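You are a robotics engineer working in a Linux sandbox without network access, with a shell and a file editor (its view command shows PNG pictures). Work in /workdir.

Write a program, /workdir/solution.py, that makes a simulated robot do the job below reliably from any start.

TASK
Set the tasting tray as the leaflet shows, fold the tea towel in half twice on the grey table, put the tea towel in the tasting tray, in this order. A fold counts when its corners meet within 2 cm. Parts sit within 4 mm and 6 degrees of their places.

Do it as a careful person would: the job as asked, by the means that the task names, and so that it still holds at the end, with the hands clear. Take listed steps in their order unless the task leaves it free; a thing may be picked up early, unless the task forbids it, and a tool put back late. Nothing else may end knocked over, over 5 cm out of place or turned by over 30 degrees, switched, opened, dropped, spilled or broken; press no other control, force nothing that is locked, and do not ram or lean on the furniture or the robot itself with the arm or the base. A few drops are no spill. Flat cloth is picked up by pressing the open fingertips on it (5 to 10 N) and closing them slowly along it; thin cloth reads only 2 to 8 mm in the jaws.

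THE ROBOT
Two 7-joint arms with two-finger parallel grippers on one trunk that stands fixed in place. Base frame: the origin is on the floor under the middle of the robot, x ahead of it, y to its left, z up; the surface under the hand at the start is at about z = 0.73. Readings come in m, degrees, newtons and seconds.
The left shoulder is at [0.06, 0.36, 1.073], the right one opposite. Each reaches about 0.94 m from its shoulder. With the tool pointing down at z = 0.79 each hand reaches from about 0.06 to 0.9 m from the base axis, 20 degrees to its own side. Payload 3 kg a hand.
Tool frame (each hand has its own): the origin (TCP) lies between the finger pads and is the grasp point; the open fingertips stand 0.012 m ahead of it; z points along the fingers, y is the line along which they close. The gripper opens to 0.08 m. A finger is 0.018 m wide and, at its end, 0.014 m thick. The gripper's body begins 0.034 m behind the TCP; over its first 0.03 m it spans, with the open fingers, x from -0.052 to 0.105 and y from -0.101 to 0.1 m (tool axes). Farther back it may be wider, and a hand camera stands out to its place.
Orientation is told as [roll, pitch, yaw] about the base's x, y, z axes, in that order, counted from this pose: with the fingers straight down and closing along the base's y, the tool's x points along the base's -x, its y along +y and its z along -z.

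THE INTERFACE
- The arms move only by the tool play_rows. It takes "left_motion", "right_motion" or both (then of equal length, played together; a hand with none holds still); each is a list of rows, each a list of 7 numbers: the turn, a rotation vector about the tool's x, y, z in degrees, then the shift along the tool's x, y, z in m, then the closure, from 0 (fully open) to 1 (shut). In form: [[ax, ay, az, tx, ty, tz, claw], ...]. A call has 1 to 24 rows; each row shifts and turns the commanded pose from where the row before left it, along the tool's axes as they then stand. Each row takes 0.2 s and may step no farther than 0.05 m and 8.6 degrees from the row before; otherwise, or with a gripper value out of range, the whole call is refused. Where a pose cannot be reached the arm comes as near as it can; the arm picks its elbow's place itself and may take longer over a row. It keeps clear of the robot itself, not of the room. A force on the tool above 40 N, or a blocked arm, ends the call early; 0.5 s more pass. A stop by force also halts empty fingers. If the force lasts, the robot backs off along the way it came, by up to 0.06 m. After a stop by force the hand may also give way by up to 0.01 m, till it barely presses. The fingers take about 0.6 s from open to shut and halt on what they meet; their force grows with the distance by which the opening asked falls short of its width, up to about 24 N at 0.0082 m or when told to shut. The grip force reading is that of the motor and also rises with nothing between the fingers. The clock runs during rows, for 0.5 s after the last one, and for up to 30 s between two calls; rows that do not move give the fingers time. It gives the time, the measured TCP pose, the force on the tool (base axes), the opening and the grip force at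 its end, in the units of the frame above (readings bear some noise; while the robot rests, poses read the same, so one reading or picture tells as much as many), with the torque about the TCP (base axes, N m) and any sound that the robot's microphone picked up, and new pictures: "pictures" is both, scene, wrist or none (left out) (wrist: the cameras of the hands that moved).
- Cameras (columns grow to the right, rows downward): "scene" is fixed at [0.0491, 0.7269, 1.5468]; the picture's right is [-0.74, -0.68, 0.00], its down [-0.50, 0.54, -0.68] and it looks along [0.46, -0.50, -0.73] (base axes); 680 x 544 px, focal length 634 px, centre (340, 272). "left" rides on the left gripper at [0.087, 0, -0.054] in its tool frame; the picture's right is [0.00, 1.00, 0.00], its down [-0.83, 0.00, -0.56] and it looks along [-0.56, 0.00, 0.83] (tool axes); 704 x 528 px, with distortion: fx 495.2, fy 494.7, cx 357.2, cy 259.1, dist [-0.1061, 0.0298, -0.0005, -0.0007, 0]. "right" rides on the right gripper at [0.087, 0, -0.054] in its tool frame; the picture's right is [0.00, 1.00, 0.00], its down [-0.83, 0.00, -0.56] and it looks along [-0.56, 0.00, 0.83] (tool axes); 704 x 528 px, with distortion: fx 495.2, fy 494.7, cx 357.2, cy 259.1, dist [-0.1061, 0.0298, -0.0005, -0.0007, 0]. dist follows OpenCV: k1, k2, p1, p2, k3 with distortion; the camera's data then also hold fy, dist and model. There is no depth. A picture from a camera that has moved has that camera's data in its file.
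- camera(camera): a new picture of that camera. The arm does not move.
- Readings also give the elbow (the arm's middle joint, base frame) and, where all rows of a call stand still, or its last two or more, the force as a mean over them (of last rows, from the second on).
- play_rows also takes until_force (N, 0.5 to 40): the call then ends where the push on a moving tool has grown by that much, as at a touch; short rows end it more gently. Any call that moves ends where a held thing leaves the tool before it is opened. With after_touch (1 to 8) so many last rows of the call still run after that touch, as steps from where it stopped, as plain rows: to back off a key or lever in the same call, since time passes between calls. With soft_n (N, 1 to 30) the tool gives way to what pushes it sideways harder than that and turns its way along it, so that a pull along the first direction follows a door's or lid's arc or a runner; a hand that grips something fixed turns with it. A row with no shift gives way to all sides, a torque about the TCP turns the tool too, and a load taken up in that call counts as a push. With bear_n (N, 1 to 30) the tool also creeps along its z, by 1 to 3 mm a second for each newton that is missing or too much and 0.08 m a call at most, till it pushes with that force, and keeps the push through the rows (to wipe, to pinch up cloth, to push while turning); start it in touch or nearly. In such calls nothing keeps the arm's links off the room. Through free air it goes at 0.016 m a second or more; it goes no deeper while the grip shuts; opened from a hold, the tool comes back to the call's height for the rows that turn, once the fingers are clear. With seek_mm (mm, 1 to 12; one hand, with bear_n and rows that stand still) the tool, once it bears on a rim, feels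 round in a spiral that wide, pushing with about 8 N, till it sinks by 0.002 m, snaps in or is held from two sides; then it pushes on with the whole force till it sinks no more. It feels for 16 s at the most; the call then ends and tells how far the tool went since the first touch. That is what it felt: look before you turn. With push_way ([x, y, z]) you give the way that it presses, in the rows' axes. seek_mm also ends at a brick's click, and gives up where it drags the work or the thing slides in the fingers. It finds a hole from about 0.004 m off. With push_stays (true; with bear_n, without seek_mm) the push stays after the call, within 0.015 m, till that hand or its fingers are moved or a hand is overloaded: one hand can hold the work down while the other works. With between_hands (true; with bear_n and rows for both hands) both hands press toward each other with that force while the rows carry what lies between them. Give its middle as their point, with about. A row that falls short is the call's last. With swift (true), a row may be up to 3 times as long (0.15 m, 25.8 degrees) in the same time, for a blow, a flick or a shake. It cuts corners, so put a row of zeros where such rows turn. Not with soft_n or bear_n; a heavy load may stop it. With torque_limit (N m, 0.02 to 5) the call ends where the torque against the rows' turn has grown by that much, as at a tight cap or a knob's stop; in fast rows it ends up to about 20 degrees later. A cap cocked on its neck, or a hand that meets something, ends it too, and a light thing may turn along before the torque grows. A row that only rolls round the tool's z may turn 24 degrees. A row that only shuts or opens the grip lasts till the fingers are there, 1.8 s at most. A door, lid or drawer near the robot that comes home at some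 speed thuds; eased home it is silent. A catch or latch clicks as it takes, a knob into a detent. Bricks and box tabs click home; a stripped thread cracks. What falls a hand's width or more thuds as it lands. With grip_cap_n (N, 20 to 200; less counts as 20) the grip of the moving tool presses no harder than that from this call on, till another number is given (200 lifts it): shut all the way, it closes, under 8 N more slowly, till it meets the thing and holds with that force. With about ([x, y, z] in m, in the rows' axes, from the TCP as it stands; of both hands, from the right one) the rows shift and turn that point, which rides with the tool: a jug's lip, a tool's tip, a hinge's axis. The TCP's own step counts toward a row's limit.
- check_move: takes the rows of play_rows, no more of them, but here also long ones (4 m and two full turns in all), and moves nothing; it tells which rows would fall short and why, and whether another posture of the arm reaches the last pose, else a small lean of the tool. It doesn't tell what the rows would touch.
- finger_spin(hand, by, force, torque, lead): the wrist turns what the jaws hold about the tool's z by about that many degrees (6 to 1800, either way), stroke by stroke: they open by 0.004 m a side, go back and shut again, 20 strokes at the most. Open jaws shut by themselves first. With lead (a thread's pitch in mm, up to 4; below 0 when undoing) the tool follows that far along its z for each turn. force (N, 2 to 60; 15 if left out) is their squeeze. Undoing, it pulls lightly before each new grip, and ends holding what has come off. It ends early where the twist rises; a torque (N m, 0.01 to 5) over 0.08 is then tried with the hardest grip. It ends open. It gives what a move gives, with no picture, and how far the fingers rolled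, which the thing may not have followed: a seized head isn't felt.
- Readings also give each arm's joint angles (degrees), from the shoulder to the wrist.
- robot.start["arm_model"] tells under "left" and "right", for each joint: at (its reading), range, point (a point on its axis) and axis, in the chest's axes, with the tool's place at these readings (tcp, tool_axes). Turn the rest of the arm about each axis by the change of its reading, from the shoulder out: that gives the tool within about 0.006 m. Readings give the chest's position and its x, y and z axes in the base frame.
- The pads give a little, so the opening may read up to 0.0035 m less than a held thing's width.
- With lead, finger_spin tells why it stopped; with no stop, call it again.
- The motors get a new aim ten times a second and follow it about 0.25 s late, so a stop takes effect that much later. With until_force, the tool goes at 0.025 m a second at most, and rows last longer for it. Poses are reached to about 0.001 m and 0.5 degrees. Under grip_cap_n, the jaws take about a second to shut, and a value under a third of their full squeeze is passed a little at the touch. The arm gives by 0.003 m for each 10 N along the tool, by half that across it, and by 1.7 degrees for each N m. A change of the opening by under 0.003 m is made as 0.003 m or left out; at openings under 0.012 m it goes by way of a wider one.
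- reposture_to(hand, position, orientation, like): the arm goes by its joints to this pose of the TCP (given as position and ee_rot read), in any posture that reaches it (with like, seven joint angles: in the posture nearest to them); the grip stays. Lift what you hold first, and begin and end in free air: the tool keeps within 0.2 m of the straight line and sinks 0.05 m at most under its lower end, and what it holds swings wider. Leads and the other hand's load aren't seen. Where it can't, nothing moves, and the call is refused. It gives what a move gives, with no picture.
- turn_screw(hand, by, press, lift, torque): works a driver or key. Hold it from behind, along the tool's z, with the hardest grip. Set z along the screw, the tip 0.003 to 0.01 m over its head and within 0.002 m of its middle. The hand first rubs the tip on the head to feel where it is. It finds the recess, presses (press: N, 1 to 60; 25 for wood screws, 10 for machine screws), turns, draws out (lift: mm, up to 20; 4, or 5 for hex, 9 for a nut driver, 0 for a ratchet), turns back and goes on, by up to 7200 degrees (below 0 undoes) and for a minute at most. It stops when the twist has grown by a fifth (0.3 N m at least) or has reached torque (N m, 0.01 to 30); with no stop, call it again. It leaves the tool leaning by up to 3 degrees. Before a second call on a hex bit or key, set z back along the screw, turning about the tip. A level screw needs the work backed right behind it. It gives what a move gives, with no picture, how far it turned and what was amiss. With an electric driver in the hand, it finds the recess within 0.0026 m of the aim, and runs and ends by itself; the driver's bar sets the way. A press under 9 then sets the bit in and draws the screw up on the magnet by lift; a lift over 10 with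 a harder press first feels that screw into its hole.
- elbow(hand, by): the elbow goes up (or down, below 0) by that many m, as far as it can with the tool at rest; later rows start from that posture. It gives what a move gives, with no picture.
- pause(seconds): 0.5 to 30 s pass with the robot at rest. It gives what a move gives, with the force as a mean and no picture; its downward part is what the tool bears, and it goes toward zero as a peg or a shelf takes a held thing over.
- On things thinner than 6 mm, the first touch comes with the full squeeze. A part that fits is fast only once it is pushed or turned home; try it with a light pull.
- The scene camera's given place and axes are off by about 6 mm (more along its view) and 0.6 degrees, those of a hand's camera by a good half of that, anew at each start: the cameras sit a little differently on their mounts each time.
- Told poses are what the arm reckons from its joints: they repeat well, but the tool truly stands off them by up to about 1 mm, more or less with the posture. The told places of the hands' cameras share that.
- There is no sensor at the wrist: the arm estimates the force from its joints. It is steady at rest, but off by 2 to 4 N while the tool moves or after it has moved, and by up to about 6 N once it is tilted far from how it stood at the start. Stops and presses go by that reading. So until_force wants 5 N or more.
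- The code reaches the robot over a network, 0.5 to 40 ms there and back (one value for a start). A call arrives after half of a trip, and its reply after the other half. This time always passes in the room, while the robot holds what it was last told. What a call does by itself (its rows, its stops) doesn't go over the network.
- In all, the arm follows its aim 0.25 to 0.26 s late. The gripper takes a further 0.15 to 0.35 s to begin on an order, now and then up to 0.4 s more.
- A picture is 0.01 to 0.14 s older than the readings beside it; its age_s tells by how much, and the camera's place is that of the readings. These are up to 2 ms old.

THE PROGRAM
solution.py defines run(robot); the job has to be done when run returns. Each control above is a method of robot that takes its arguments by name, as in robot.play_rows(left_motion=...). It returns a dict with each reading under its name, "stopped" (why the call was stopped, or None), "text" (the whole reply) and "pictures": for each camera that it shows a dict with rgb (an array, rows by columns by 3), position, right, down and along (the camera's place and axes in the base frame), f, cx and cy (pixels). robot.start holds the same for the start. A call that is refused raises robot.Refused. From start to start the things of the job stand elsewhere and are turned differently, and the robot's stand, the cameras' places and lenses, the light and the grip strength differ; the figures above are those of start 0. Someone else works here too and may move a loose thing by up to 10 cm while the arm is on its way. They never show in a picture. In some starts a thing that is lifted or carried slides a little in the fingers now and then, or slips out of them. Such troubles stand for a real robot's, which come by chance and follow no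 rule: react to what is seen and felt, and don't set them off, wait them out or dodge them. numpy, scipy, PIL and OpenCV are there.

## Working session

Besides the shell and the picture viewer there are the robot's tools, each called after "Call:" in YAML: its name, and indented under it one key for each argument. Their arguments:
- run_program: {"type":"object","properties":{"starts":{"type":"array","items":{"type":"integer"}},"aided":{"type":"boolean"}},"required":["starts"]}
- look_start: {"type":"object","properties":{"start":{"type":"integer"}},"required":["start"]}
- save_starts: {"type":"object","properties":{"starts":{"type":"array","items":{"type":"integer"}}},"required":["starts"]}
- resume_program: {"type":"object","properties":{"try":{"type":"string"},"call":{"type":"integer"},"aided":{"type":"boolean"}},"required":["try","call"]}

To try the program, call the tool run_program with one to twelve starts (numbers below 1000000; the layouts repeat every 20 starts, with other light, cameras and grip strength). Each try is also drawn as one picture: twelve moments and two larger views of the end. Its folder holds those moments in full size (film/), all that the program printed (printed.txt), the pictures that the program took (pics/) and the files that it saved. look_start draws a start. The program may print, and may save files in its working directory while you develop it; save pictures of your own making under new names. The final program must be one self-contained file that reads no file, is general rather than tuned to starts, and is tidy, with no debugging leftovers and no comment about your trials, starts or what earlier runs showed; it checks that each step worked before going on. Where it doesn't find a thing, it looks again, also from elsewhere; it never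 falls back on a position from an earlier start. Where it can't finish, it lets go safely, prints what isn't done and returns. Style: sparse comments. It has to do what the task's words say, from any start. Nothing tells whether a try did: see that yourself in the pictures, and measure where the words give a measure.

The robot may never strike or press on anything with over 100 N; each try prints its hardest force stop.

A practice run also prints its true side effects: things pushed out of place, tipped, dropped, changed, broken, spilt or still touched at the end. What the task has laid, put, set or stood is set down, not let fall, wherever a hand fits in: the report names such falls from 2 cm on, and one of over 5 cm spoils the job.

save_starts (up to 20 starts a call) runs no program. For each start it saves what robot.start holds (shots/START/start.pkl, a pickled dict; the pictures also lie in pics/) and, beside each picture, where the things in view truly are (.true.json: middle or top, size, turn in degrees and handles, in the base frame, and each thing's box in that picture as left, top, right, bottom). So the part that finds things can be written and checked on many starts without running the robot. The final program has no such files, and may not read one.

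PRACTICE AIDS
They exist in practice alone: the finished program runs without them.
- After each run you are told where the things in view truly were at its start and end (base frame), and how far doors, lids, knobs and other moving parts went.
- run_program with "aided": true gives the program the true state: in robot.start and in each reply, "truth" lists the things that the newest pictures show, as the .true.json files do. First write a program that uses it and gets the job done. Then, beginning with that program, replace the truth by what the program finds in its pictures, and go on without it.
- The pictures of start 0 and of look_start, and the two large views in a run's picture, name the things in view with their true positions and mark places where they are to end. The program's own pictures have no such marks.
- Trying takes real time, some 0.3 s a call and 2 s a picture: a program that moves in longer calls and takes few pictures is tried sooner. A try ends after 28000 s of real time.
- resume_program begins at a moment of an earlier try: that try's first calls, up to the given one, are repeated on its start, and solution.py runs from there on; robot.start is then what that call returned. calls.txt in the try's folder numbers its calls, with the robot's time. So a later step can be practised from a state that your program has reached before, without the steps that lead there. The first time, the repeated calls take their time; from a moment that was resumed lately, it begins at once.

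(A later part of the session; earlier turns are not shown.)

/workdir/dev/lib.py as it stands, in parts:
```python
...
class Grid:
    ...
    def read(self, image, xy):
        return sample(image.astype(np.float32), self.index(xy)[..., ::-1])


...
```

```bash
cd /workdir; ./lg 153 "LOOK|TROUBLE|GAVE" | sed -E 's/ T\[.*\] S/ S/' | cut -c1-100 | grep -v variants
```

```text
== runs/153_start43
 240 #209 LOOK 0 s0t0 0.0250 [276  75 270  59] [264 297] rag 37 S269/269
 345 #263 LOOK 0 s0t0 0.0564 [213 430  10 491] [491 435] rag 37 S485/484
 399 #293 LOOK 0 s1t0 0.0561 [ 14 419 145 514] [420 516] rag 121 S512/511
 449 #324 LOOK 0 s2t0 0.0583 [ 14 424 153 516] [425 518] rag 119 S522/522
 498 #354 LOOK 0 s3t0 0.0567 [ 16 423 149 520] [425 522] rag 128 S525/525
 596 #408 LOOK 0 s0t0 0.0698 [205 244 288 497] [416 431] rag 40 S496/496
 650 #438 LOOK 0 s1t0 0.1104 [238 404 286 439] [506 484] rag 32 S504/504
 703 #463 LOOK 0 s1t1 0.1247 [290 420 282 443] [520 515] rag 18 S530/530
 754 #493 LOOK 0 s2t1 0.1269 [290 445 290 442] [531 529] rag 26 S532/532
 808 #518 LOOK 0 s2t2 0.1279 [287 439 293 444] [523 533] rag 18 S529/529
 861 #548 LOOK 0 s3t2 0.1248 [266 447 293 443] [519 532] rag 18 S527/527
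 911 #573 LOOK 0 s3t3 0.1287 [293 442 293 447] [536 529] rag 22 S533/533
 960 #603 LOOK 0 s4t3 0.1263 [295 441 293 447] [537 528] rag 28 S534/534
1010 #628 LOOK 0 s4t4 0.1289 [293 440 293 445] [526 535] rag 20 S531/531
1059 #658 LOOK 0 s5t4 0.1288 [292 440 295 445] [527 535] rag 19 S533/533
1111 #683 LOOK 0 s5t5 0.1286 [292 442 289 447] [535 527] rag 20 S534/534
1165 #713 LOOK 0 s6t5 0.1278 [292 443 292 448] [537 528] rag 19 S534/534
1191 #727 LOOK 0 s6t5 0.1298 [293 453 293 448] [537 538] rag 23 S535/535
1293 #779 GAVE UP KeyError('budget')
1
== runs/153_start44
 219 #187 LOOK 0 s0t0 0.0259 [280 110 256  61] [260 299] rag 43 S270/270
 317 #241 LOOK 0 s0t0 0.0612 [231 423  10 485] [483 430] rag 54 S453/453
 368 #271 LOOK 0 s1t0 0.0997 [186 381 297 444] [478 468] rag 27 S477/477
 417 #296 LOOK 0 s1t1 0.1264 [296 422 284 444] [521 521] rag 10 S521/521
 465 #326 LOOK 0 s2t1 0.1283 [294 442 290 442] [531 529] rag 8 S526/526
 510 #349 LOOK 1 s2t1 0.0654 [145 446 146 447] [470 469] rag 7 S445/445
 526 #359 LOOK 1 s2t1 0.0653 [145 446 145 448] [472 468] rag 6 S446/446
 550 #371 LOOK 2 s2t1 0.0340 [152 227 159 215] [269 271] rag 7 S17/12
 575 #384 LOOK 2 s2t1 0.0341 [220 152 228 159] [272 273] rag 6 S16/11
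 608 #399 LOOK 2 s2t1 0.0302 [202 156 224 156] [257 270] rag 24 S11/6
0
== runs/153_start45
 253 #237 LOOK 0 s0t0 0.0291 [289  93 255  62] [258 304] rag 56 S276/275
 434 #338 LOOK 0 s0t0 0.0462 [ 38 419  64 420] [421 424] rag 111 S369/368
 582 #417 LOOK 0 s0t0 0.0808 [179 341 232 472] [473 422] rag 21 S442/442
 635 #447 LOOK 0 s1t0 0.0799 [ 62 441 301 439] [474 446] rag 24 S469/469
 777 #525 LOOK 0 s0t0 0.0842 [252 442 119 453] [511 446] rag 11 S465/465
 828 #555 LOOK 0 s1t0 0.1261 [291 445 278 439] [522 530] rag 11 S527/527
 881 #580 LOOK 0 s1t1 0.1299 [291 442 294 445] [533 529] rag 6 S531/531
 936 #610 LOOK 0 s2t1 0.1297 [294 441 293 445] [533 529] rag 7 S532/532
 982 #633 LOOK 1 s2t1 0.0655 [144 448 146 448] [471 471] rag 6 S448/448
 998 #643 LOOK 1 s2t1 0.0653 [145 448 146 444] [469 470] rag 5 S448/448
1024 #655 LOOK 2 s2t1 0.0345 [154 224 159 224] [273 275] rag 12 S21/18
1053 #668 LOOK 2 s2t1 0.0351 [227 154 226 159] [276 275] rag 10 S21/17
1084 #685 LOOK 2 s2t1 0.0314 [229 153 163 155] [240 254] rag 18 S26/21
0
== runs/153_start46
 288 #237 LOOK 0 s0t0 0.0243 [ 84 243  56 283] [286 255] rag 61 S260/260
 341 #265 TROUBLE the towel is not in the fingers
 351 #273 LOOK 0 s0t0 0.0496 [ 63 449 173 373] [435 410] rag 33 S458/458
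 460 #328 LOOK 0 s0t0 0.0753 [218 252 284 482] [427 427] rag 50 S514/514
 488 #341 TROUBLE the towel is not in the fingers
 502 #352 LOOK 0 s0t0 0.0762 [217 257 287 477] [428 430] rag 48 S505/505
 555 #382 LOOK 0 s1t0 0.1261 [290 439 272 442] [512 532] rag 7 S528/528
 608 #407 LOOK 0 s1t1 0.1290 [286 436 284 446] [529 521] rag 7 S527/526
 632 #420 TROUBLE the towel is not in the fingers
 649 #432 LOOK 0 s1t1 0.1278 [292 441 271 445] [527 522] rag 7 S526/526
 704 #462 LOOK 0 s2t1 0.1241 [287 437 267 443] [515 525] rag 11 S518/518
 753 #487 LOOK 0 s2t2 0.1273 [295 435 279 444] [526 524] rag 8 S525/525
 804 #517 LOOK 0 s3t2 0.1226 [293 437 258 442] [517 520] rag 10 S520/520
 855 #542 LOOK 0 s3t3 0.1290 [294 441 286 449] [530 531] rag 6 S529/529
 910 #572 LOOK 0 s4t3 0.1288 [294 438 291 448] [529 533] rag 10 S529/529
 954 #595 LOOK 1 s4t3 0.0658 [146 450 148 449] [471 474] rag 5 S445/445
 970 #605 LOOK 1 s4t3 0.0654 [146 448 145 451] [472 473] rag 6 S446/446
 991 #616 LOOK 2 s4t3 0.0349 [153 230 158 226] [279 272] rag 11 S15/14
1018 #629 LOOK 2 s4t3 0.0351 [227 155 234 158] [276 281] rag 9 S14/13
1047 #644 LOOK 2 s4t3 0.0360 [210 152 201 176] [263 262] rag 22 S39/39
1
== runs/153_start47
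 225 #193 LOOK 0 s0t0 0.0232 [276  83 261  61] [253 301] rag 46 S268/268
 332 #248 LOOK 0 s0t0 0.0757 [277 190 287 515] [423 418] rag 57 S475/475
 385 #278 LOOK 0 s1t0 0.1190 [261 387 293 443] [510 485] rag 24 S508/508
 435 #303 LOOK 0 s1t1 0.1289 [295 436 294 444] [532 526] rag 10 S527/527
 489 #333 LOOK 0 s2t1 0.1299 [292 447 292 445] [535 530] rag 6 S526/526
 534 #356 LOOK 1 s2t1 0.0656 [145 447 145 447] [471 469] rag 7 S446/446
 549 #366 LOOK 1 s2t1 0.0654 [146 447 146 449] [472 470] rag 7 S447/447
 573 #378 LOOK 2 s2t1 0.0341 [155 226 162 217] [271 273] rag 6 S16/9
 593 #387 TROUBLE a hand fell short with the towel
 608 #396 LOOK 0 s0t0 0.0274 [133 155 134 193] [212 225] rag 23 S79/79
 795 #497 LOOK 0 s0t0 0.0497 [ 36 374 215 457] [366 479] rag 50 S428/427
 893 #552 LOOK 0 s0t0 0.0756 [243 256 270 524] [457 435] rag 60 S472/472
 949 #582 LOOK 0 s1t0 0.1127 [231 416 285 444] [518 482] rag 24 S510/510
 997 #607 LOOK 0 s1t1 0.1277 [284 436 281 447] [519 529] rag 10 S525/525
1046 #637 LOOK 0 s2t1 0.1210 [253 438 290 444] [514 521] rag 17 S519/519
1099 #662 LOOK 0 s2t2 0.1296 [289 436 290 448] [529 527] rag 5 S530/530
1151 #692 LOOK 0 s3t2 0.1275 [292 444 291 447] [533 533] rag 20 S531/531
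1206 #717 LOOK 0 s3t3 0.1278 [286 435 280 448] [519 530] rag 8 S528/528
1251 #744 GAVE UP KeyError('budget')
0
== runs/153_start48
 222 #184 LOOK 0 s0t0 0.0253 [267  83 247  47] [252 276] rag 49 S266/266
 331 #239 LOOK 0 s0t0 0.0717 [283 233 250 499] [429 435] rag 52 S488/488
 386 #269 LOOK 0 s1t0 0.1169 [234 408 293 441] [503 494] rag 30 S508/507
 435 #294 LOOK 0 s1t1 0.1288 [292 436 288 444] [529 525] rag 7 S528/528
 485 #324 LOOK 0 s2t1 0.1180 [275 447 260 444] [522 517] rag 14 S520/520
 533 #349 LOOK 0 s2t2 0.1285 [292 432 289 445] [521 531] rag 7 S533/533
 581 #379 LOOK 0 s3t2 0.1280 [284 439 292 444] [529 525] rag 10 S530/530
 610 #393 LOOK 0 s3t2 0.1299 [295 444 292 445] [533 532] rag 4 S533/533
 653 #416 LOOK 1 s3t2 0.0658 [148 448 150 447] [470 474] rag 5 S447/447
 669 #426 LOOK 1 s3t2 0.0650 [148 442 146 444] [468 466] rag 7 S445/444
 693 #438 LOOK 2 s3t2 0.0353 [153 230 162 224] [281 272] rag 13 S17/14
 803 #494 LOOK 0 s0t0 0.0740 [251 269 222 481] [386 463] rag 38 S491/491
 855 #524 LOOK 0 s1t0 0.1241 [278 401 291 445] [521 497] rag 29 S525/525
 908 #549 LOOK 0 s1t1 0.1156 [267 431 266 444] [515 509] rag 10 S506/506
 956 #574 LOOK 0 s1t2 0.1270 [287 431 295 446] [526 527] rag 12 S530/530
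1007 #604 LOOK 0 s2t2 0.1270 [286 433 296 448] [529 526] rag 14 S522/522
1033 #618 LOOK 0 s2t2 0.1280 [286 442 294 444] [530 530] rag 10 S531/531
1059 #632 LOOK 0 s2t2 0.1293 [297 445 295 444] [533 535] rag 11 S534/534
1108 #657 LOOK 0 s2t3 0.1161 [267 433 264 447] [517 510] rag 11 S513/513
1156 #682 LOOK 0 s2t4 0.1300 [290 439 297 446] [531 532] rag 12 S528/528
1207 #712 LOOK 0 s3t4 0.1253 [272 434 296 445] [528 518] rag 12 S524/524
1230 #723 GAVE UP KeyError('budget')
0
== runs/153_start50
37
== runs/153_start52
 216 #188 LOOK 0 s0t0 0.0252 [267  88 266  49] [262 286] rag 51 S260/260
 322 #243 LOOK 0 s0t0 0.0614 [250 210 251 508] [390 430] rag 41 S491/491
 373 #273 LOOK 0 s1t0 0.1054 [296 395 198 436] [479 482] rag 33 S504/504
 421 #298 LOOK 0 s1t1 0.1086 [245 420 259 448] [499 504] rag 17 S491/490
 471 #323 LOOK 0 s1t2 0.1282 [293 436 291 444] [533 523] rag 10 S529/529
 527 #353 LOOK 0 s2t2 0.1293 [292 442 291 444] [532 528] rag 8 S530/530
 570 #376 LOOK 1 s2t2 0.0654 [146 447 146 450] [471 472] rag 6 S447/447
 587 #386 LOOK 1 s2t2 0.0652 [146 445 145 450] [472 470] rag 6 S448/448
 613 #398 LOOK 2 s2t2 0.0345 [155 226 163 220] [272 276] rag 6 S21/17
 724 #453 LOOK 0 s0t0 0.0744 [100 407 261 459] [445 478] rag 25 S466/466
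 780 #483 LOOK 0 s1t0 0.0995 [180 448 301 432] [522 472] rag 22 S510/510
 830 #508 LOOK 0 s1t1 0.1284 [287 436 293 444] [522 532] rag 7 S528/528
 882 #538 LOOK 0 s2t1 0.1249 [289 448 240 443] [502 532] rag 22 S528/528
 930 #563 LOOK 0 s2t2 0.1296 [291 441 292 443] [532 526] rag 6 S530/530
 978 #593 LOOK 0 s3t2 0.1299 [294 443 292 442] [533 529] rag 7 S532/532
1024 #616 LOOK 1 s3t2 0.0664 [146 448 147 446] [470 470] rag 5 S446/446
1038 #624 LOOK 1 s3t2 0.0665 [147 449 146 446] [471 471] rag 5 S448/448
1060 #635 LOOK 2 s3t2 0.0354 [152 227 163 221] [276 272] rag 8 S19/18
1167 #690 LOOK 0 s0t0 0.0475 [106 421 110 454] [433 467] rag 11 S440/440
1303 #765 GAVE UP KeyError('budget')
0
== runs/153_start53
 216 #182 LOOK 0 s0t0 0.0247 [268 131 237 115] [210 337] rag 49 S279/279
 330 #237 LOOK 0 s0t0 0.0489 [ 12 525  13 527] [530 523] rag 158 S514/512
 443 #293 LOOK 0 s0t0 0.0440 [ 25 509 125 472] [523 464] rag 52 S511/511
 547 #348 LOOK 0 s0t0 0.0338 [ 11 487  42 501] [485 503] rag 102 S508/508
 651 #402 LOOK 0 s0t0 0.0722 [260 426  53 489] [514 429] rag 64 S464/464
 707 #432 LOOK 0 s1t0 0.1140 [245 418 290 443] [507 505] rag 20 S506/506
 756 #457 LOOK 0 s1t1 0.1267 [294 427 276 446] [522 520] rag 10 S530/530
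 805 #487 LOOK 0 s2t1 0.1207 [295 428 261 443] [508 524] rag 15 S522/522
 854 #512 LOOK 0 s2t2 0.1168 [266 431 284 447] [516 520] rag 22 S514/514
 902 #537 LOOK 0 s2t3 0.1291 [295 438 289 446] [533 526] rag 8 S535/535
 951 #567 LOOK 0 s3t3 0.1290 [295 440 289 446] [532 529] rag 9 S532/532
 995 #590 LOOK 1 s3t3 0.0655 [145 446 148 450] [471 471] rag 7 S448/448
1011 #600 LOOK 1 s3t3 0.0652 [145 446 147 448] [470 470] rag 6 S447/447
1035 #612 LOOK 2 s3t3 0.0347 [152 226 160 224] [275 272] rag 7 S17/11
1140 #667 LOOK 0 s0t0 0.0761 [283 228 255 509] [387 467] rag 44 S503/503
1190 #697 LOOK 0 s1t0 0.1238 [287 422 285 447] [523 517] rag 18 S520/520
1233 #719 GAVE UP KeyError('budget')
0
== runs/153_start54
 321 #272 LOOK 0 s0t0 0.0265 [271  73 268  57] [266 288] rag 53 S267/267
 433 #328 LOOK 0 s0t0 0.0772 [298 220 243 539] [438 434] rag 57 S523/523
 483 #358 LOOK 0 s1t0 0.1182 [256 397 294 440] [502 497] rag 23 S513/513
 530 #383 LOOK 0 s1t1 0.1275 [293 431 273 447] [523 522] rag 10 S520/520
 579 #413 LOOK 0 s2t1 0.1254 [292 445 267 444] [522 529] rag 7 S524/524
 627 #438 LOOK 0 s2t2 0.1251 [276 434 292 445] [517 529] rag 13 S523/523
 676 #468 LOOK 0 s3t2 0.1276 [276 438 284 443] [519 525] rag 9 S518/518
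 697 #482 TROUBLE the right hand did not arrive (None)
 717 #494 LOOK 0 s3t2 0.1278 [277 441 283 440] [523 520] rag 10 S522/522
 742 #508 LOOK 0 s3t2 0.1279 [277 441 283 441] [524 520] rag 9 S523/523
 768 #522 LOOK 0 s3t2 0.1278 [278 441 284 441] [525 521] rag 9 S523/523
 820 #547 LOOK 0 s3t3 0.1294 [290 440 285 446] [529 527] rag 6 S525/525
 868 #577 LOOK 0 s4t3 0.1298 [288 441 293 446] [531 529] rag 8 S527/526
 912 #600 LOOK 1 s4t3 0.0657 [145 447 148 450] [474 469] rag 7 S447/447
 928 #610 LOOK 1 s4t3 0.0651 [144 444 145 449] [473 466] rag 7 S448/448
 949 #621 LOOK 2 s4t3 0.0341 [154 224 161 219] [272 271] rag 5 S25/13
1056 #677 LOOK 0 s0t0 0.0712 [280 242 205 493] [393 434] rag 35 S469/468
1107 #707 LOOK 0 s1t0 0.1111 [297 392 287 384] [474 496] rag 14 S465/465
1156 #732 LOOK 0 s1t1 0.1150 [287 386 286 402] [487 488] rag 6 S459/458
1205 #757 LOOK 0 s1t2 0.1095 [310 398 289 347] [448 505] rag 12 S482/482
1255 #787 LOOK 0 s2t2 0.1154 [290 407 295 396] [492 502] rag 10 S485/485
1279 #801 TROUBLE the towel is not in the fingers
1292 #812 LOOK 0 s2t2 0.1147 [288 417 282 391] [486 502] rag 6 S481/481
1338 #834 GAVE UP KeyError('budget')
1
== runs/153_start55
 222 #198 LOOK 0 s0t0 0.0243 [308 125 223  62] [231 321] rag 60 S270/267
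 326 #253 LOOK 0 s0t0 0.0731 [270 222 260 521] [392 461] rag 49 S469/468
 383 #283 LOOK 0 s1t0 0.1209 [278 383 288 446] [516 485] rag 20 S515/515
 428 #308 LOOK 0 s1t1 0.1291 [295 436 289 446] [532 527] rag 6 S529/529
 477 #338 LOOK 0 s2t1 0.1276 [293 437 280 448] [525 528] rag 7 S530/529
 500 #352 LOOK 0 s2t1 0.1298 [294 446 290 445] [532 533] rag 6 S531/531
 540 #375 LOOK 1 s2t1 0.0656 [146 449 147 452] [476 471] rag 8 S446/446
 557 #385 LOOK 1 s2t1 0.0651 [145 449 146 450] [474 470] rag 7 S447/447
 579 #396 LOOK 2 s2t1 0.0349 [155 229 162 224] [279 274] rag 9 S16/14
 598 #405 TROUBLE a hand fell short with the towel
 614 #414 LOOK 0 s0t0 0.0199 [178 165 149  92] [180 228] rag 23 S79/79
 772 #492 LOOK 0 s0t0 0.0518 [ 30 500  27 489] [502 489] rag 152 S503/503
 823 #520 TROUBLE the towel is not in the fingers
 831 #528 LOOK 0 s0t0 0.0456 [  5 511 129 446] [512 447] rag 82 S504/504
 931 #583 LOOK 0 s0t0 0.0701 [250 221 248 493] [426 401] rag 55 S428/428
 986 #613 LOOK 0 s1t0 0.1069 [245 384 278 440] [495 479] rag 13 S481/481
1031 #638 LOOK 0 s1t1 0.1283 [290 436 290 449] [534 524] rag 11 S530/530
1086 #668 LOOK 0 s2t1 0.1275 [287 440 285 446] [534 520] rag 11 S532/532
1111 #682 LOOK 0 s2t1 0.1283 [287 439 291 444] [531 525] rag 10 S531/531
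1156 #707 LOOK 0 s2t2 0.1274 [289 431 290 447] [524 528] rag 9 S530/530
1207 #737 LOOK 0 s3t2 0.1254 [288 439 291 446] [526 532] rag 19 S531/531
1250 #759 GAVE UP KeyError('budget')
0
== runs/153_start56
 272 #226 LOOK 0 s0t0 0.0290 [189 102 272 215] [213 326] rag 42 S293/292
 410 #296 LOOK 0 s0t0 0.0739 [293 213 223 522] [422 414] rag 48 S524/523
 464 #326 LOOK 0 s1t0 0.1173 [251 396 289 441] [503 491] rag 33 S517/517
 516 #351 LOOK 0 s1t1 0.1293 [290 437 294 447] [531 528] rag 12 S531/531
 565 #381 LOOK 0 s2t1 0.1280 [284 443 289 445] [529 528] rag 8 S530/530
 596 #395 LOOK 0 s2t1 0.1285 [288 445 289 444] [532 529] rag 9 S533/533
 648 #420 LOOK 0 s2t2 0.1273 [272 430 292 450] [524 520] rag 16 S520/519
 697 #450 LOOK 0 s3t2 0.1264 [274 432 296 449] [525 523] rag 10 S523/523
 725 #464 LOOK 0 s3t2 0.1293 [292 443 291 448] [534 531] rag 4 S532/532
 769 #487 LOOK 1 s3t2 0.0658 [147 450 147 449] [471 475] rag 6 S446/446
 784 #497 LOOK 1 s3t2 0.0655 [147 446 146 449] [470 472] rag 6 S447/447
 809 #509 LOOK 2 s3t2 0.0348 [154 229 157 227] [278 274] rag 11 S19/13
 837 #522 LOOK 2 s3t2 0.0362 [229 158 236 161] [279 285] rag 8 S19/13
 866 #539 LOOK 2 s3t2 0.0321 [225 154 212 154] [268 267] rag 28 S22/18
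1
```

```bash
cd /workdir && cat dev/pics.py; for s in 44 45 46 56; do ls runs/153_start$s/pics | tail -7 | tr '\n' ' '; echo; tail -8 runs/153_start$s/log.txt | cut -c1-230; done; ls runs/153_start46/film
```

```text
import sys; sys.path.insert(0,'/workdir/dev')
from load import *
# pics.py scale cols run@n,n,... (scene pictures are cropped round the table)
scale,cols=float(sys.argv[1]),int(sys.argv[2]); out=[];names=[]
for a in sys.argv[3:]:
    run,ks=a.split('@'); d=f'/workdir/runs/{run}'
    fs=[f for f in sorted(os.listdir(d+'/pics'),key=lambda f:int(f.split('_')[0])) if f.endswith('.png') and not f.startswith('000')]
    ns=[int(l.split()[0][1:]) for l in open(d+'/trace.txt') if ' camera {' in l]
    F=dict(zip(ns,fs[-len(ns):]))
    for k in ks.split(','):
        f=F[int(k)]; im=cv2.imread(d+'/pics/'+f)
        if 'scene' in f: im=cv2.resize(im[60:420,100:580],(704,528),interpolation=cv2.INTER_CUBIC)
        out.append(im); names.append(f'{run}@{k}')
mont(out,'/workdir/view/a.png',cols,scale,names)
423_left.png 432_scene.json 432_scene.png 438_right.json 438_right.png 441_right.json 441_right.png 
 755  553 #374 tray 0.88 Tray(row=array([ 0.40777558, -0.31364131]), yaw=-1.0)
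 762  561 #378    press [(16.6, 3)]
 782  568 #380    slid [0.2 2.5 0.5]
 787  575 #384 LOOK 2 s2t1 area 0.0341 True [220. 152. 228. 159.] [272. 273.] rag 6 T[[475,-1,1],[474,-2,2],[477,8,6],[479,8,14]] o0.26 S16/11
 794  586 #389    press [(14.0, 11)]
 811  593 #392   pinched [0.0072]
 844  608 #399 LOOK 2 s2t1 area 0.0302 True [202. 156. 224. 156.] [257. 270.] rag 24 T[[494,-238,7],[491,-241,8],[494,-236,13],[492,-239,18]] o0.23 S11/6
 847  611 #402 tray 0.87 Tray(row=array([ 0.40762372, -0.31363126]), yaw=-1.0)
719_scene.png 725_right.json 725_right.png 727_right.json 727_right.png 730_right.json 730_right.png 
1509 1029 #658 tray 0.88 Tray(row=array([ 0.50827257, -0.31370082]), yaw=-1.0)
1516 1038 #662    press [(16.8, 3)]
1531 1045 #664    slid [-1.   2.9  2.7]
1538 1053 #668 LOOK 2 s2t1 area 0.0351 True [227. 154. 226. 159.] [276. 275.] rag 10 T[[579,3,3],[584,5,13],[570,-5,1],[574,-9,5]] o0.27 S21/17
1546 1064 #673    press [(14.4, 10)]
1563 1071 #676   pinched [0.0039]
1592 1084 #685 LOOK 2 s2t1 area 0.0314 True [229. 153. 163. 155.] [240. 254.] rag 18 T[[583,-246,11],[591,-246,21],[572,-236,7],[575,-255,10]] o0.23 S26/21
1596 1086 #688 tray 0.88 Tray(row=array([ 0.50812071, -0.31369077]), yaw=-1.0)
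674_left.png 684_scene.json 684_scene.png 690_right.json 690_right.png 693_right.json 693_right.png 
1250  995 #619 tray 0.88 Tray(row=array([ 0.50947123, -0.41721668]), yaw=1.0)
1256 1003 #623    press [(16.4, 2)]
1269 1009 #625    slid [-3.1  1.1 -0.2]
1274 1018 #629 LOOK 2 s4t3 area 0.0351 True [227. 155. 234. 158.] [276. 281.] rag 9 T[[566,-125,3],[567,-122,2],[567,-112,8],[568,-115,4]] o0.27 S14/13
1282 1030 #634    press [(13.9, 9)]
1299 1036 #637   pinched [0.0042]
1325 1047 #644 LOOK 2 s4t3 area 0.0360 True [210. 152. 201. 176.] [263. 262.] rag 22 T[[580,-357,8],[596,-325,13],[578,-358,19],[579,-360,13]] o0.26 S39/39
1328 1052 #647 tray 0.9 Tray(row=array([ 0.51019891, -0.41719406]), yaw=1.5)
573_scene.png 579_right.json 579_right.png 581_right.json 581_right.png 584_right.json 584_right.png 
1007  814 #512 tray 0.89 Tray(row=array([ 0.56019922, -0.36555407]), yaw=0.5)
1015  823 #516    press [(16.3, 3)]
1029  829 #518    slid [-0.4 -0.3  3.4]
1036  837 #522 LOOK 2 s3t2 area 0.0362 True [229. 158. 236. 161.] [279. 285.] rag 8 T[[617,-59,2],[619,-56,1],[620,-46,16],[617,-52,11]] o0.26 S19/13
1043  848 #527    press [(14.0, 10)]
1058  855 #530   pinched [0.008]
1082  866 #539 LOOK 2 s3t2 area 0.0321 True [225. 154. 212. 154.] [268. 267.] rag 28 T[[628,-295,8],[637,-281,7],[628,-293,23],[625,-295,17]] o0.25 S22/18
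1085  869 #542 tray 0.9 Tray(row=array([ 0.56019922, -0.36455407]), yaw=0.0)
00_0s.png
01_56s.png
02_153s.png
03_239s.png
04_360s.png
05_542s.png
06_653s.png
07_770s.png
08_831s.png
09_883s.png
10_1030s.png
11_1054s.png
```

```bash
cd /workdir && grep ' camera {' runs/153_start46/trace.txt | tail -6; grep ' camera {' runs/153_start45/trace.txt | tail -6;  grep ' camera {' runs/153_start56/trace.txt | tail -6; grep ' camera {' runs/153_start44/trace.txt | tail -6; python3 dev/pics.py 0.7 3 153_start46@629,638,644 153_start45@668,677,685 153_start56@522,531,539 153_start44@384,393,399
```

```text
#616 991.0 camera {'camera': 'left'} 
#619 995.3 camera {'camera': 'right'} 
#629 1017.9 camera {'camera': 'left'} 
#638 1036.5 camera {'camera': 'scene'} 
#644 1047.2 camera {'camera': 'right'} 
#647 1051.5 camera {'camera': 'right'} 
#658 1029.2 camera {'camera': 'right'} 
#668 1052.6 camera {'camera': 'left'} 
#677 1070.9 camera {'camera': 'scene'} 
#683 1081.1 camera {'camera': 'right'} 
#685 1083.8 camera {'camera': 'right'} 
#688 1086.1 camera {'camera': 'right'} 
#512 813.6 camera {'camera': 'right'} 
#522 836.9 camera {'camera': 'left'} 
#531 854.6 camera {'camera': 'scene'} 
#537 864.6 camera {'camera': 'right'} 
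#539 866.5 camera {'camera': 'right'} 
#542 868.6 camera {'camera': 'right'} 
#371 549.6 camera {'camera': 'left'} 
#374 553.3 camera {'camera': 'right'} 
#384 575.0 camera {'camera': 'left'} 
#393 592.8 camera {'camera': 'scene'} 
#399 607.7 camera {'camera': 'right'} 
#402 610.8 camera {'camera': 'right'} 
```

View /workdir/view/a.png

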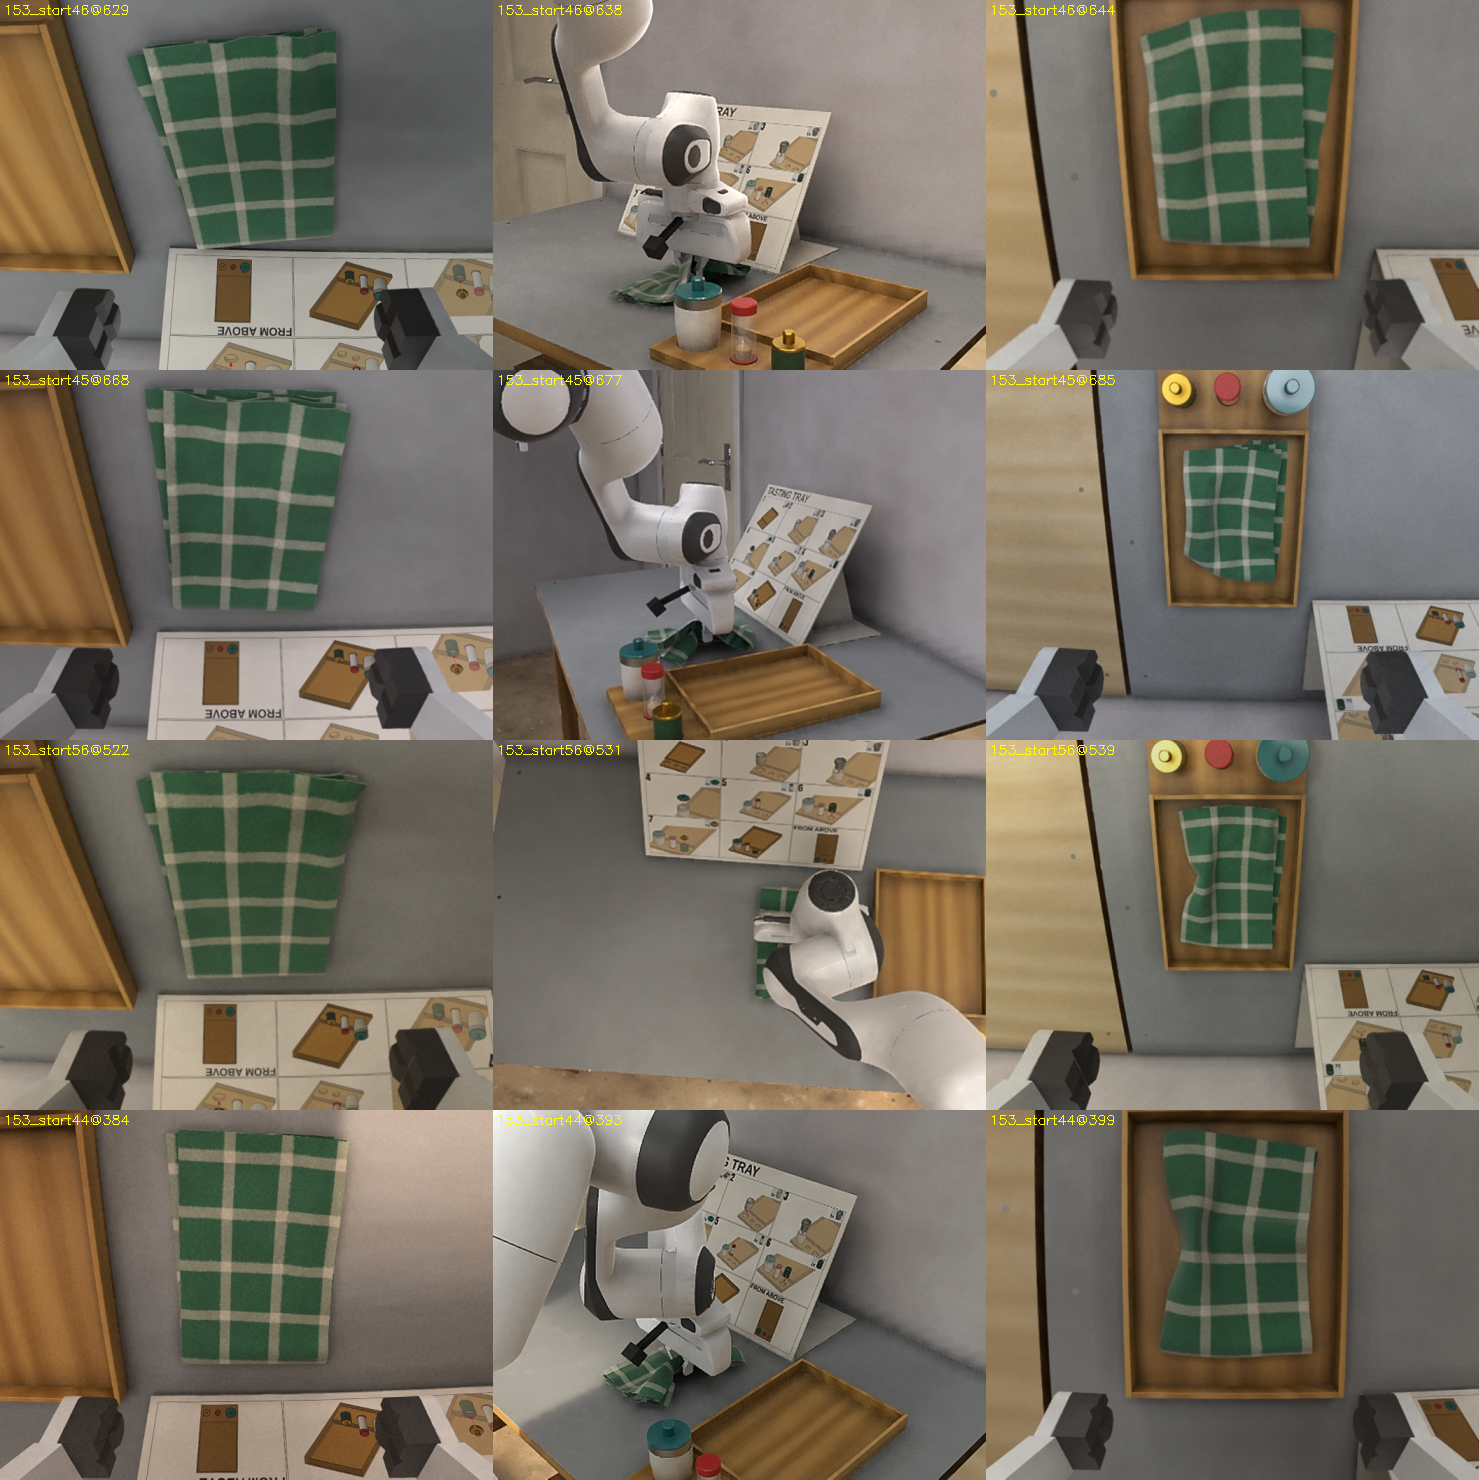

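```bash
cd /workdir && cat > dev/bite.py <<'E'
import glob,re
for f in sorted(glob.glob('runs/*/log.txt')):
    if int(f[5:8])<132: continue
    L=open(f).read().split('\n'); last=None; ev=[]
    for l in L:
        if 'LOOK 2' in l:
            m=re.search(r'T(\S+) o\S+ S(\d+)/(\d+)',l)
            if m and ev and last: print(f[5:-8].ljust(12),last,ev,'->',m.group(2),m.group(3),m.group(1))
            last=m and (m.group(2),m.group(3)); ev=[]
        elif 'LOOK' in l: last=None; ev=[]
        elif last and 'pinched' in l: ev.append(l.split('pinched')[1].strip()+pr)
        elif 'press' in l: pr=l.split('press')[1].strip()
E
python3 dev/bite.py
```

```text
132_start17  ('9', '8') ['[0.004][(14.0, 7)]'] -> 20 20 [[581,-392,14],[582,-395,13],[579,-396,9],[587,-378,7]]
138_start21  ('17', '9') ['[0.0056][(14.4, 12)]'] -> 22 22 [[480,-337,12],[486,-335,9],[478,-352,20],[475,-354,9]]
138_start22  ('14', '11') ['[0.0056][(13.9, 14)]'] -> 21 20 [[536,-327,7],[538,-334,11],[537,-346,12],[544,-345,13]]
138_start36  ('9', '4') ['[0.0065][(13.6, 8)]'] -> 13 13 [[638,-288,9],[632,-279,9],[637,-289,14],[639,-290,12]]
141_start23  ('51', '51') ['[0.0109][(13.9, 11)]'] -> 203 203 [[577,-46,11],[580,-39,2],[550,-240,7],[567,-225,7]]
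141_start23  ('203', '203') ['[0.0034][(21.7, 6)]'] -> 43 42 [[518,146,1],[533,129,1],[499,154,8],[505,156,2]]
141_start24  ('14', '14') ['[0.0067][(14.3, 13)]'] -> 18 18 [[476,-238,7],[482,-255,9],[483,-249,12],[485,-249,14]]
144_start25  ('15', '11') ['[0.004][(14.1, 8)]'] -> 18 17 [[573,-253,13],[579,-253,23],[572,-243,13],[574,-260,9]]
144_start30  ('18', '9') ['[0.0047][(13.9, 11)]'] -> 22 16 [[527,-290,7],[531,-301,11],[527,-296,14],[535,-304,22]]
144_start32  ('13', '9') ['[0.0061][(14.0, 8)]'] -> 24 23 [[584,-257,8],[590,-243,11],[573,-259,16],[578,-257,15]]
144_start34  ('19', '9') ['[0.0047][(13.6, 13)]'] -> 18 13 [[545,-371,7],[545,-378,10],[550,-373,10],[550,-383,19]]
147_start37  ('13', '11') ['[0.0041][(14.2, 10)]'] -> 11 11 [[584,-371,16],[586,-372,19],[582,-367,13],[587,-377,11]]
147_start39  ('27', '26') ['[0.0036][(14.2, 9)]'] -> 35 34 [[571,-340,10],[588,-370,14],[576,-347,11],[580,-351,22]]
147_start40  ('14', '14') ['[0.0077][(14.1, 9)]'] -> 11 9 [[596,-184,17],[596,-186,15],[590,-187,12],[594,-179,7]]
147_start42  ('25', '25') ['[0.0038][(13.7, 12)]'] -> 12 11 [[523,-360,11],[528,-352,15],[529,-351,16],[525,-356,13]]
153_start44  ('16', '11') ['[0.0072][(14.0, 11)]'] -> 11 6 [[494,-238,7],[491,-241,8],[494,-236,13],[492,-239,18]]
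153_start45  ('21', '17') ['[0.0039][(14.4, 10)]'] -> 26 21 [[583,-246,11],[591,-246,21],[572,-236,7],[575,-255,10]]
153_start46  ('14', '13') ['[0.0042][(13.9, 9)]'] -> 39 39 [[580,-357,8],[596,-325,13],[578,-358,19],[579,-360,13]]
153_start56  ('19', '13') ['[0.008][(14.0, 10)]'] -> 22 18 [[628,-295,8],[637,-281,7],[628,-293,23],[625,-295,17]]
```

```bash
cd /workdir && cat > dev/held.py <<'E'
import json,glob,numpy as np,re
for f in sorted(glob.glob('runs/*/data.txt')):
    if int(f[5:8])<138: continue
    L=[json.loads(l) for l in open(f)]
    for i in range(1,len(L)-1):
        if L[i]['tag']=='held' and L[i-1].get('folds')==2 and L[i].get('T'):
            T=[np.array(d['T'])*1e3 for d in L[i-1:i+2]]
            o=np.argsort(T[0][:,2])
            print(f[5:-9].ljust(12),'w%.1f'%(L[i]['right'][-1]*1e3),'before y',(T[0][o,1]-T[0][o,1].mean()).round().astype(int),'z',(T[0][o,2]-730).round().astype(int),'pinch dy',(T[1]-T[0])[o,1].round().astype(int),'held',(T[1][o,1]-T[1][o,1].mean()).round().astype(int),'end',(T[2][o,1]-T[2][o,1].mean()).round().astype(int),'x',(T[2][o,0]-T[2][o,0].mean()).round().astype(int))
E
python3 dev/held.py; cut -c1-200 runs/153_start46/trace.txt | sed -n 630,644p;  cut -c1-200 runs/153_start44/trace.txt | sed -n 385,398p
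```

```text
138_start21  w5.6 before y [ 2  0 -2  0] z [ 1  4  6 18] pinch dy [-2 -2 -1  1] held [ 0 -2 -2  2] end [ 10   8 -10  -8] x [ 6  0 -5 -2]
138_start22  w5.6 before y [ 5  0 -6  1] z [ 1  3  4 13] pinch dy [14 14 15 13] held [ 5  0 -5  0] end [11  4 -8 -7] x [-3 -1 -2  5]
138_start36  w6.5 before y [ 1 -1 -2  1] z [ 1  3  7 10] pinch dy [10  9 10  9] held [ 2 -1 -1  1] end [ 8 -2 -4 -2] x [-4  2  2  0]
141_start23  w10.9 before y [ 13  11   2 -26] z [1 3 4 5] pinch dy [-1  1  1  5] held [ 10  10   2 -22] end [  98   92 -102  -88] x [ 12   8 -18  -2]
141_start24  w6.7 before y [-2 -8  3  6] z [1 3 6 6] pinch dy [ 8  9 10  9] held [-3 -8  4  6] end [10 -7 -1 -1] x [-6  0  2  4]
144_start25  w4.0 before y [-4 -6  6  4] z [ 5  6 11 18] pinch dy [7 7 8 8] held [-4 -6  6  4] end [ 9 -8 -1 -1] x [-2  0 -2  4]
144_start30  w4.7 before y [ 0 -5  4  2] z [ 1  5  6 18] pinch dy [ 9 11 11  8] held [-1 -4  5  0] end [ 8 -3  2 -6] x [-3  1 -3  5]
144_start32  w6.1 before y [ 1 -4  1  1] z [ 1  2  9 11] pinch dy [-2 -1 -2  0] held [ 0 -4  0  2] end [11 -3 -3 -5] x [ 9  3 -3 -8]
144_start34  w4.7 before y [-2 -5  4  3] z [ 1  4  6 18] pinch dy [5 5 6 4] held [-2 -5  5  2] end [ 5 -2  3 -7] x [-2 -2  2  2]
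147_start37  w4.1 before y [-4 -5  2  6] z [1 3 5 9] pinch dy [6 6 7 6] held [-4 -5  3  6] end [ 5 -5  1  0] x [-3  2 -1  1]
147_start39  w3.6 before y [ -2   5 -15  11] z [ 1  2  9 15] pinch dy [4 7 6 7] held [ -4   6 -15  12] end [ 12   5 -18   1] x [-8 -3  9  1]
147_start40  w7.7 before y [-3 -4  0  8] z [1 6 7 7] pinch dy [-9 -8 -4 -2] held [-6 -6  2 12] end [ 5 -3 -2  0] x [ 0 -4  2  2]
147_start42  w3.8 before y [-12  10   6  -5] z [ 5  8  8 10] pinch dy [1 2 3 2] held [-13  10   7  -5] end [ 3  4 -1 -5] x [ 2  3 -1 -3]
153_start44  w7.2 before y [-4 -5  5  5] z [ 1  2  6 14] pinch dy [5 5 6 6] held [-5 -6  5  5] end [ 0 -2  2  0] x [ 1 -2  1 -1]
153_start45  w3.9 before y [-4  4 -8  6] z [ 1  3  5 13] pinch dy [2 6 3 3] held [-5  7 -8  6] end [10  0 -9  0] x [-8  3 -5 11]
153_start46  w4.2 before y [-4 -6  4  6] z [2 3 4 8] pinch dy [-5 -5 -2 -1] held [-5 -8  5  9] end [ 25  -7 -10  -8] x [13 -3 -4 -5]
153_start56  w8.0 before y [-3 -6  1  7] z [ 1  2 11 16] pinch dy [-1  1  1  2] held [-4 -6  2  8] end [10 -4 -4 -2] x [ 8 -2 -4 -2]
#630 1022.9 play_rows L[17 [ 162.7  624.4 -159.2] c0.00] p[0.4199 0.4486 1.1005] r[ 0.4 -0.3 -0.1] f[-0.1  0.3  1. ] w0.0800 g0 {} 
#631 1025.4 play_rows R[10 [-274.7  175.7  297.1] c0.03] p[ 0.6838 -0.2245  0.8055] r[1.4 0.3 7.1] f[-1.3  0.8 -3.3] w0.0800 g0 {} 
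#632 1026.3 play_rows R[2 [-0.5 -0.1 35.5] c0.03] p[ 0.6848 -0.2228  0.7701] r[ 1.7 -0.3  7.6] f[-2.   2.5 -0.4] w0.0800 g0 {} 
#633 1028.8 play_rows R[10 [ 0.2 -1.1 36.1] c0.03] p[ 0.6852 -0.2224  0.7444] r[ 1.8 -0.2  7.6] f[-1.5  0.4  0.6] w0.0800 g0 {'until_force': 8} stopped in row 10 (right hand): the force on the tool ch
#634 1029.5 play_rows R[1 [ 0.  -0.2  5. ] c0.03] p[ 0.6854 -0.2224  0.7439] r[ 1.8 -0.3  7.5] f[-5.2 -1.   9.4] w0.0800 g0 {} 
#635 1034.2 play_rows R[21 [ 0. 40.  0.] c1.00] p[ 0.6817 -0.184   0.745 ] r[ 1.8 -0.7  7.7] f[0.7 1.1 8. ] w0.0042 g22 {} 
#636 1035.0 play_rows R[1 [0. 0. 0.] c1.00] p[ 0.6817 -0.184   0.745 ] r[ 1.8 -0.7  7.7] f[0.8 1.1 7.9] w0.0042 g22 {} 
#637 1036.5 play_rows R[5 [ -0.2   0.6 -20. ] c1.00] p[ 0.6791 -0.1832  0.7597] r[ 1.8 -0.5  7.7] f[ 0.5  1.7 -3.4] w0.0042 g21 {} 
#638 1036.5 camera {'camera': 'scene'} 
#639 1041.7 play_rows R[23 [   3.5 -255.2    2.9] c1.00] p[ 0.6849 -0.44    0.7597] r[0.  0.1 1.2] f[0.  2.5 3.1] w0.0042 g21 {} 
#640 1043.4 play_rows R[1 [0. 0. 0.] c0.69] p[ 0.6849 -0.44    0.7604] r[0.  0.1 1.2] f[-1.4  2.4 -1.4] w0.0251 g0 {} 
#641 1044.5 play_rows R[3 [  0.1 -12.   -6. ] c0.69] p[ 0.6838 -0.4515  0.7626] r[0.  0.1 1.2] f[-0.2  0.6 -3.1] w0.0251 g0 {} 
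#642 1045.8 play_rows R[4 [  0.1   0.  -70. ] c0.69] p[ 0.6834 -0.4515  0.8326] r[0.  0.1 1.2] f[-1.   0.3 -3.8] w0.0251 g0 {} 
#643 1047.2 play_rows R[4 [ -10.1   37.2 -149.1] c0.00] p[ 0.7132 -0.4136  0.9802] r[-0.3 19.8 -0.4] f[-1.2  0.7 -0.1] w0.0800 g0 {} 
#644 1047.2 camera {'camera': 'right'} 
#385 578.9 play_rows L[15 [173.  527.3 -98.1] c0.00] p[0.419  0.4511 1.0984] r[-0.3 -0.1 -0.1] f[-1.  -0.4  0.5] w0.0800 g0 {}  stops so far: 1, the hardest at 40 N
#386 581.7 play_rows R[10 [-151.6  297.5  300.4] c0.03] p[ 0.5737 -0.1198  0.8028] r[ 1.4  0.3 -1.1] f[-0.9  1.5 -1.7] w0.0800 g0 {}  stops so far: 1, the hardest at 40 N
#387 582.6 play_rows R[2 [-0.1  0.2 32.8] c0.03] p[ 0.5741 -0.119   0.7713] r[ 1.4  0.2 -1.1] f[-0.7  1.   0.3] w0.0800 g0 {}  stops so far: 1, the hardest at 40 N
#388 585.1 play_rows R[10 [-0.1 -0.9 37.3] c0.03] p[ 0.5745 -0.1184  0.7444] r[ 1.9  0.  -1.1] f[-1.   2.   1.7] w0.0800 g0 {'until_force': 8} stopped in row 10 (right hand): the force on the tool cha
#389 585.8 play_rows R[1 [ 0.  -0.2  5. ] c0.03] p[ 0.5744 -0.1186  0.744 ] r[ 1.8 -0.1 -1.1] f[-2.1  2.8 10.7] w0.0800 g0 {}  stops so far: 1, the hardest at 40 N
#390 590.5 play_rows R[21 [ 0. 40.  0.] c1.00] p[ 0.5766 -0.08    0.745 ] r[ 1.5 -0.2 -1.1] f[ 1.  -2.2  9.5] w0.0076 g24 {}  stops so far: 1, the hardest at 40 N
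#391 591.2 play_rows R[1 [0. 0. 0.] c1.00] p[ 0.5766 -0.08    0.7449] r[ 1.5 -0.2 -1.1] f[ 0.9 -2.2  9.6] w0.0076 g24 {}  stops so far: 1, the hardest at 40 N
#392 592.8 play_rows R[5 [ -0.1   0.5 -20. ] c1.00] p[ 0.5743 -0.0797  0.7594] r[ 1.4  0.  -1.1] f[-0.4  1.2 -1.8] w0.0072 g23 {}  stops so far: 1, the hardest at 40 N
#393 592.8 camera {'camera': 'scene'} 
#394 597.9 play_rows R[23 [ -10.6 -261.3    2.7] c1.00] p[ 0.5804 -0.3417  0.7562] r[ 0.1 -0.1 -1.1] f[ 0.6  1.7 -0.7] w0.0072 g23 {}  stops so far: 1, the hardest at 40 N
#395 603.4 play_rows R[1 [0. 0. 0.] c0.69] p[ 0.5803 -0.342   0.756 ] r[ 0.1 -0.1 -1.1] f[ 0.3  2.3 -1. ] w0.0252 g0 {}  stops so far: 1, the hardest at 40 N
#396 604.5 play_rows R[3 [ -0. -12.  -6.] c0.69] p[ 0.5805 -0.3538  0.7619] r[ 0.1 -0.1 -1.1] f[-0.7  1.7 -1.4] w0.0252 g0 {}  stops so far: 1, the hardest at 40 N
#397 605.8 play_rows R[4 [ -0.1   0.1 -70. ] c0.69] p[ 0.5797 -0.3542  0.8314] r[ 0.1 -0.1 -1.1] f[ 1.1  1.  -1.6] w0.0252 g0 {}  stops so far: 1, the hardest at 40 N
#398 607.7 play_rows R[4 [ -43.9   38.3 -157.9] c0.00] p[ 0.6556 -0.3158  0.9801] r[-0.1 30.2 -0.1] f[ 0.8  1.1 -1.3] w0.0800 g0 {}  stops so far: 1, the hardest at 40 N
```

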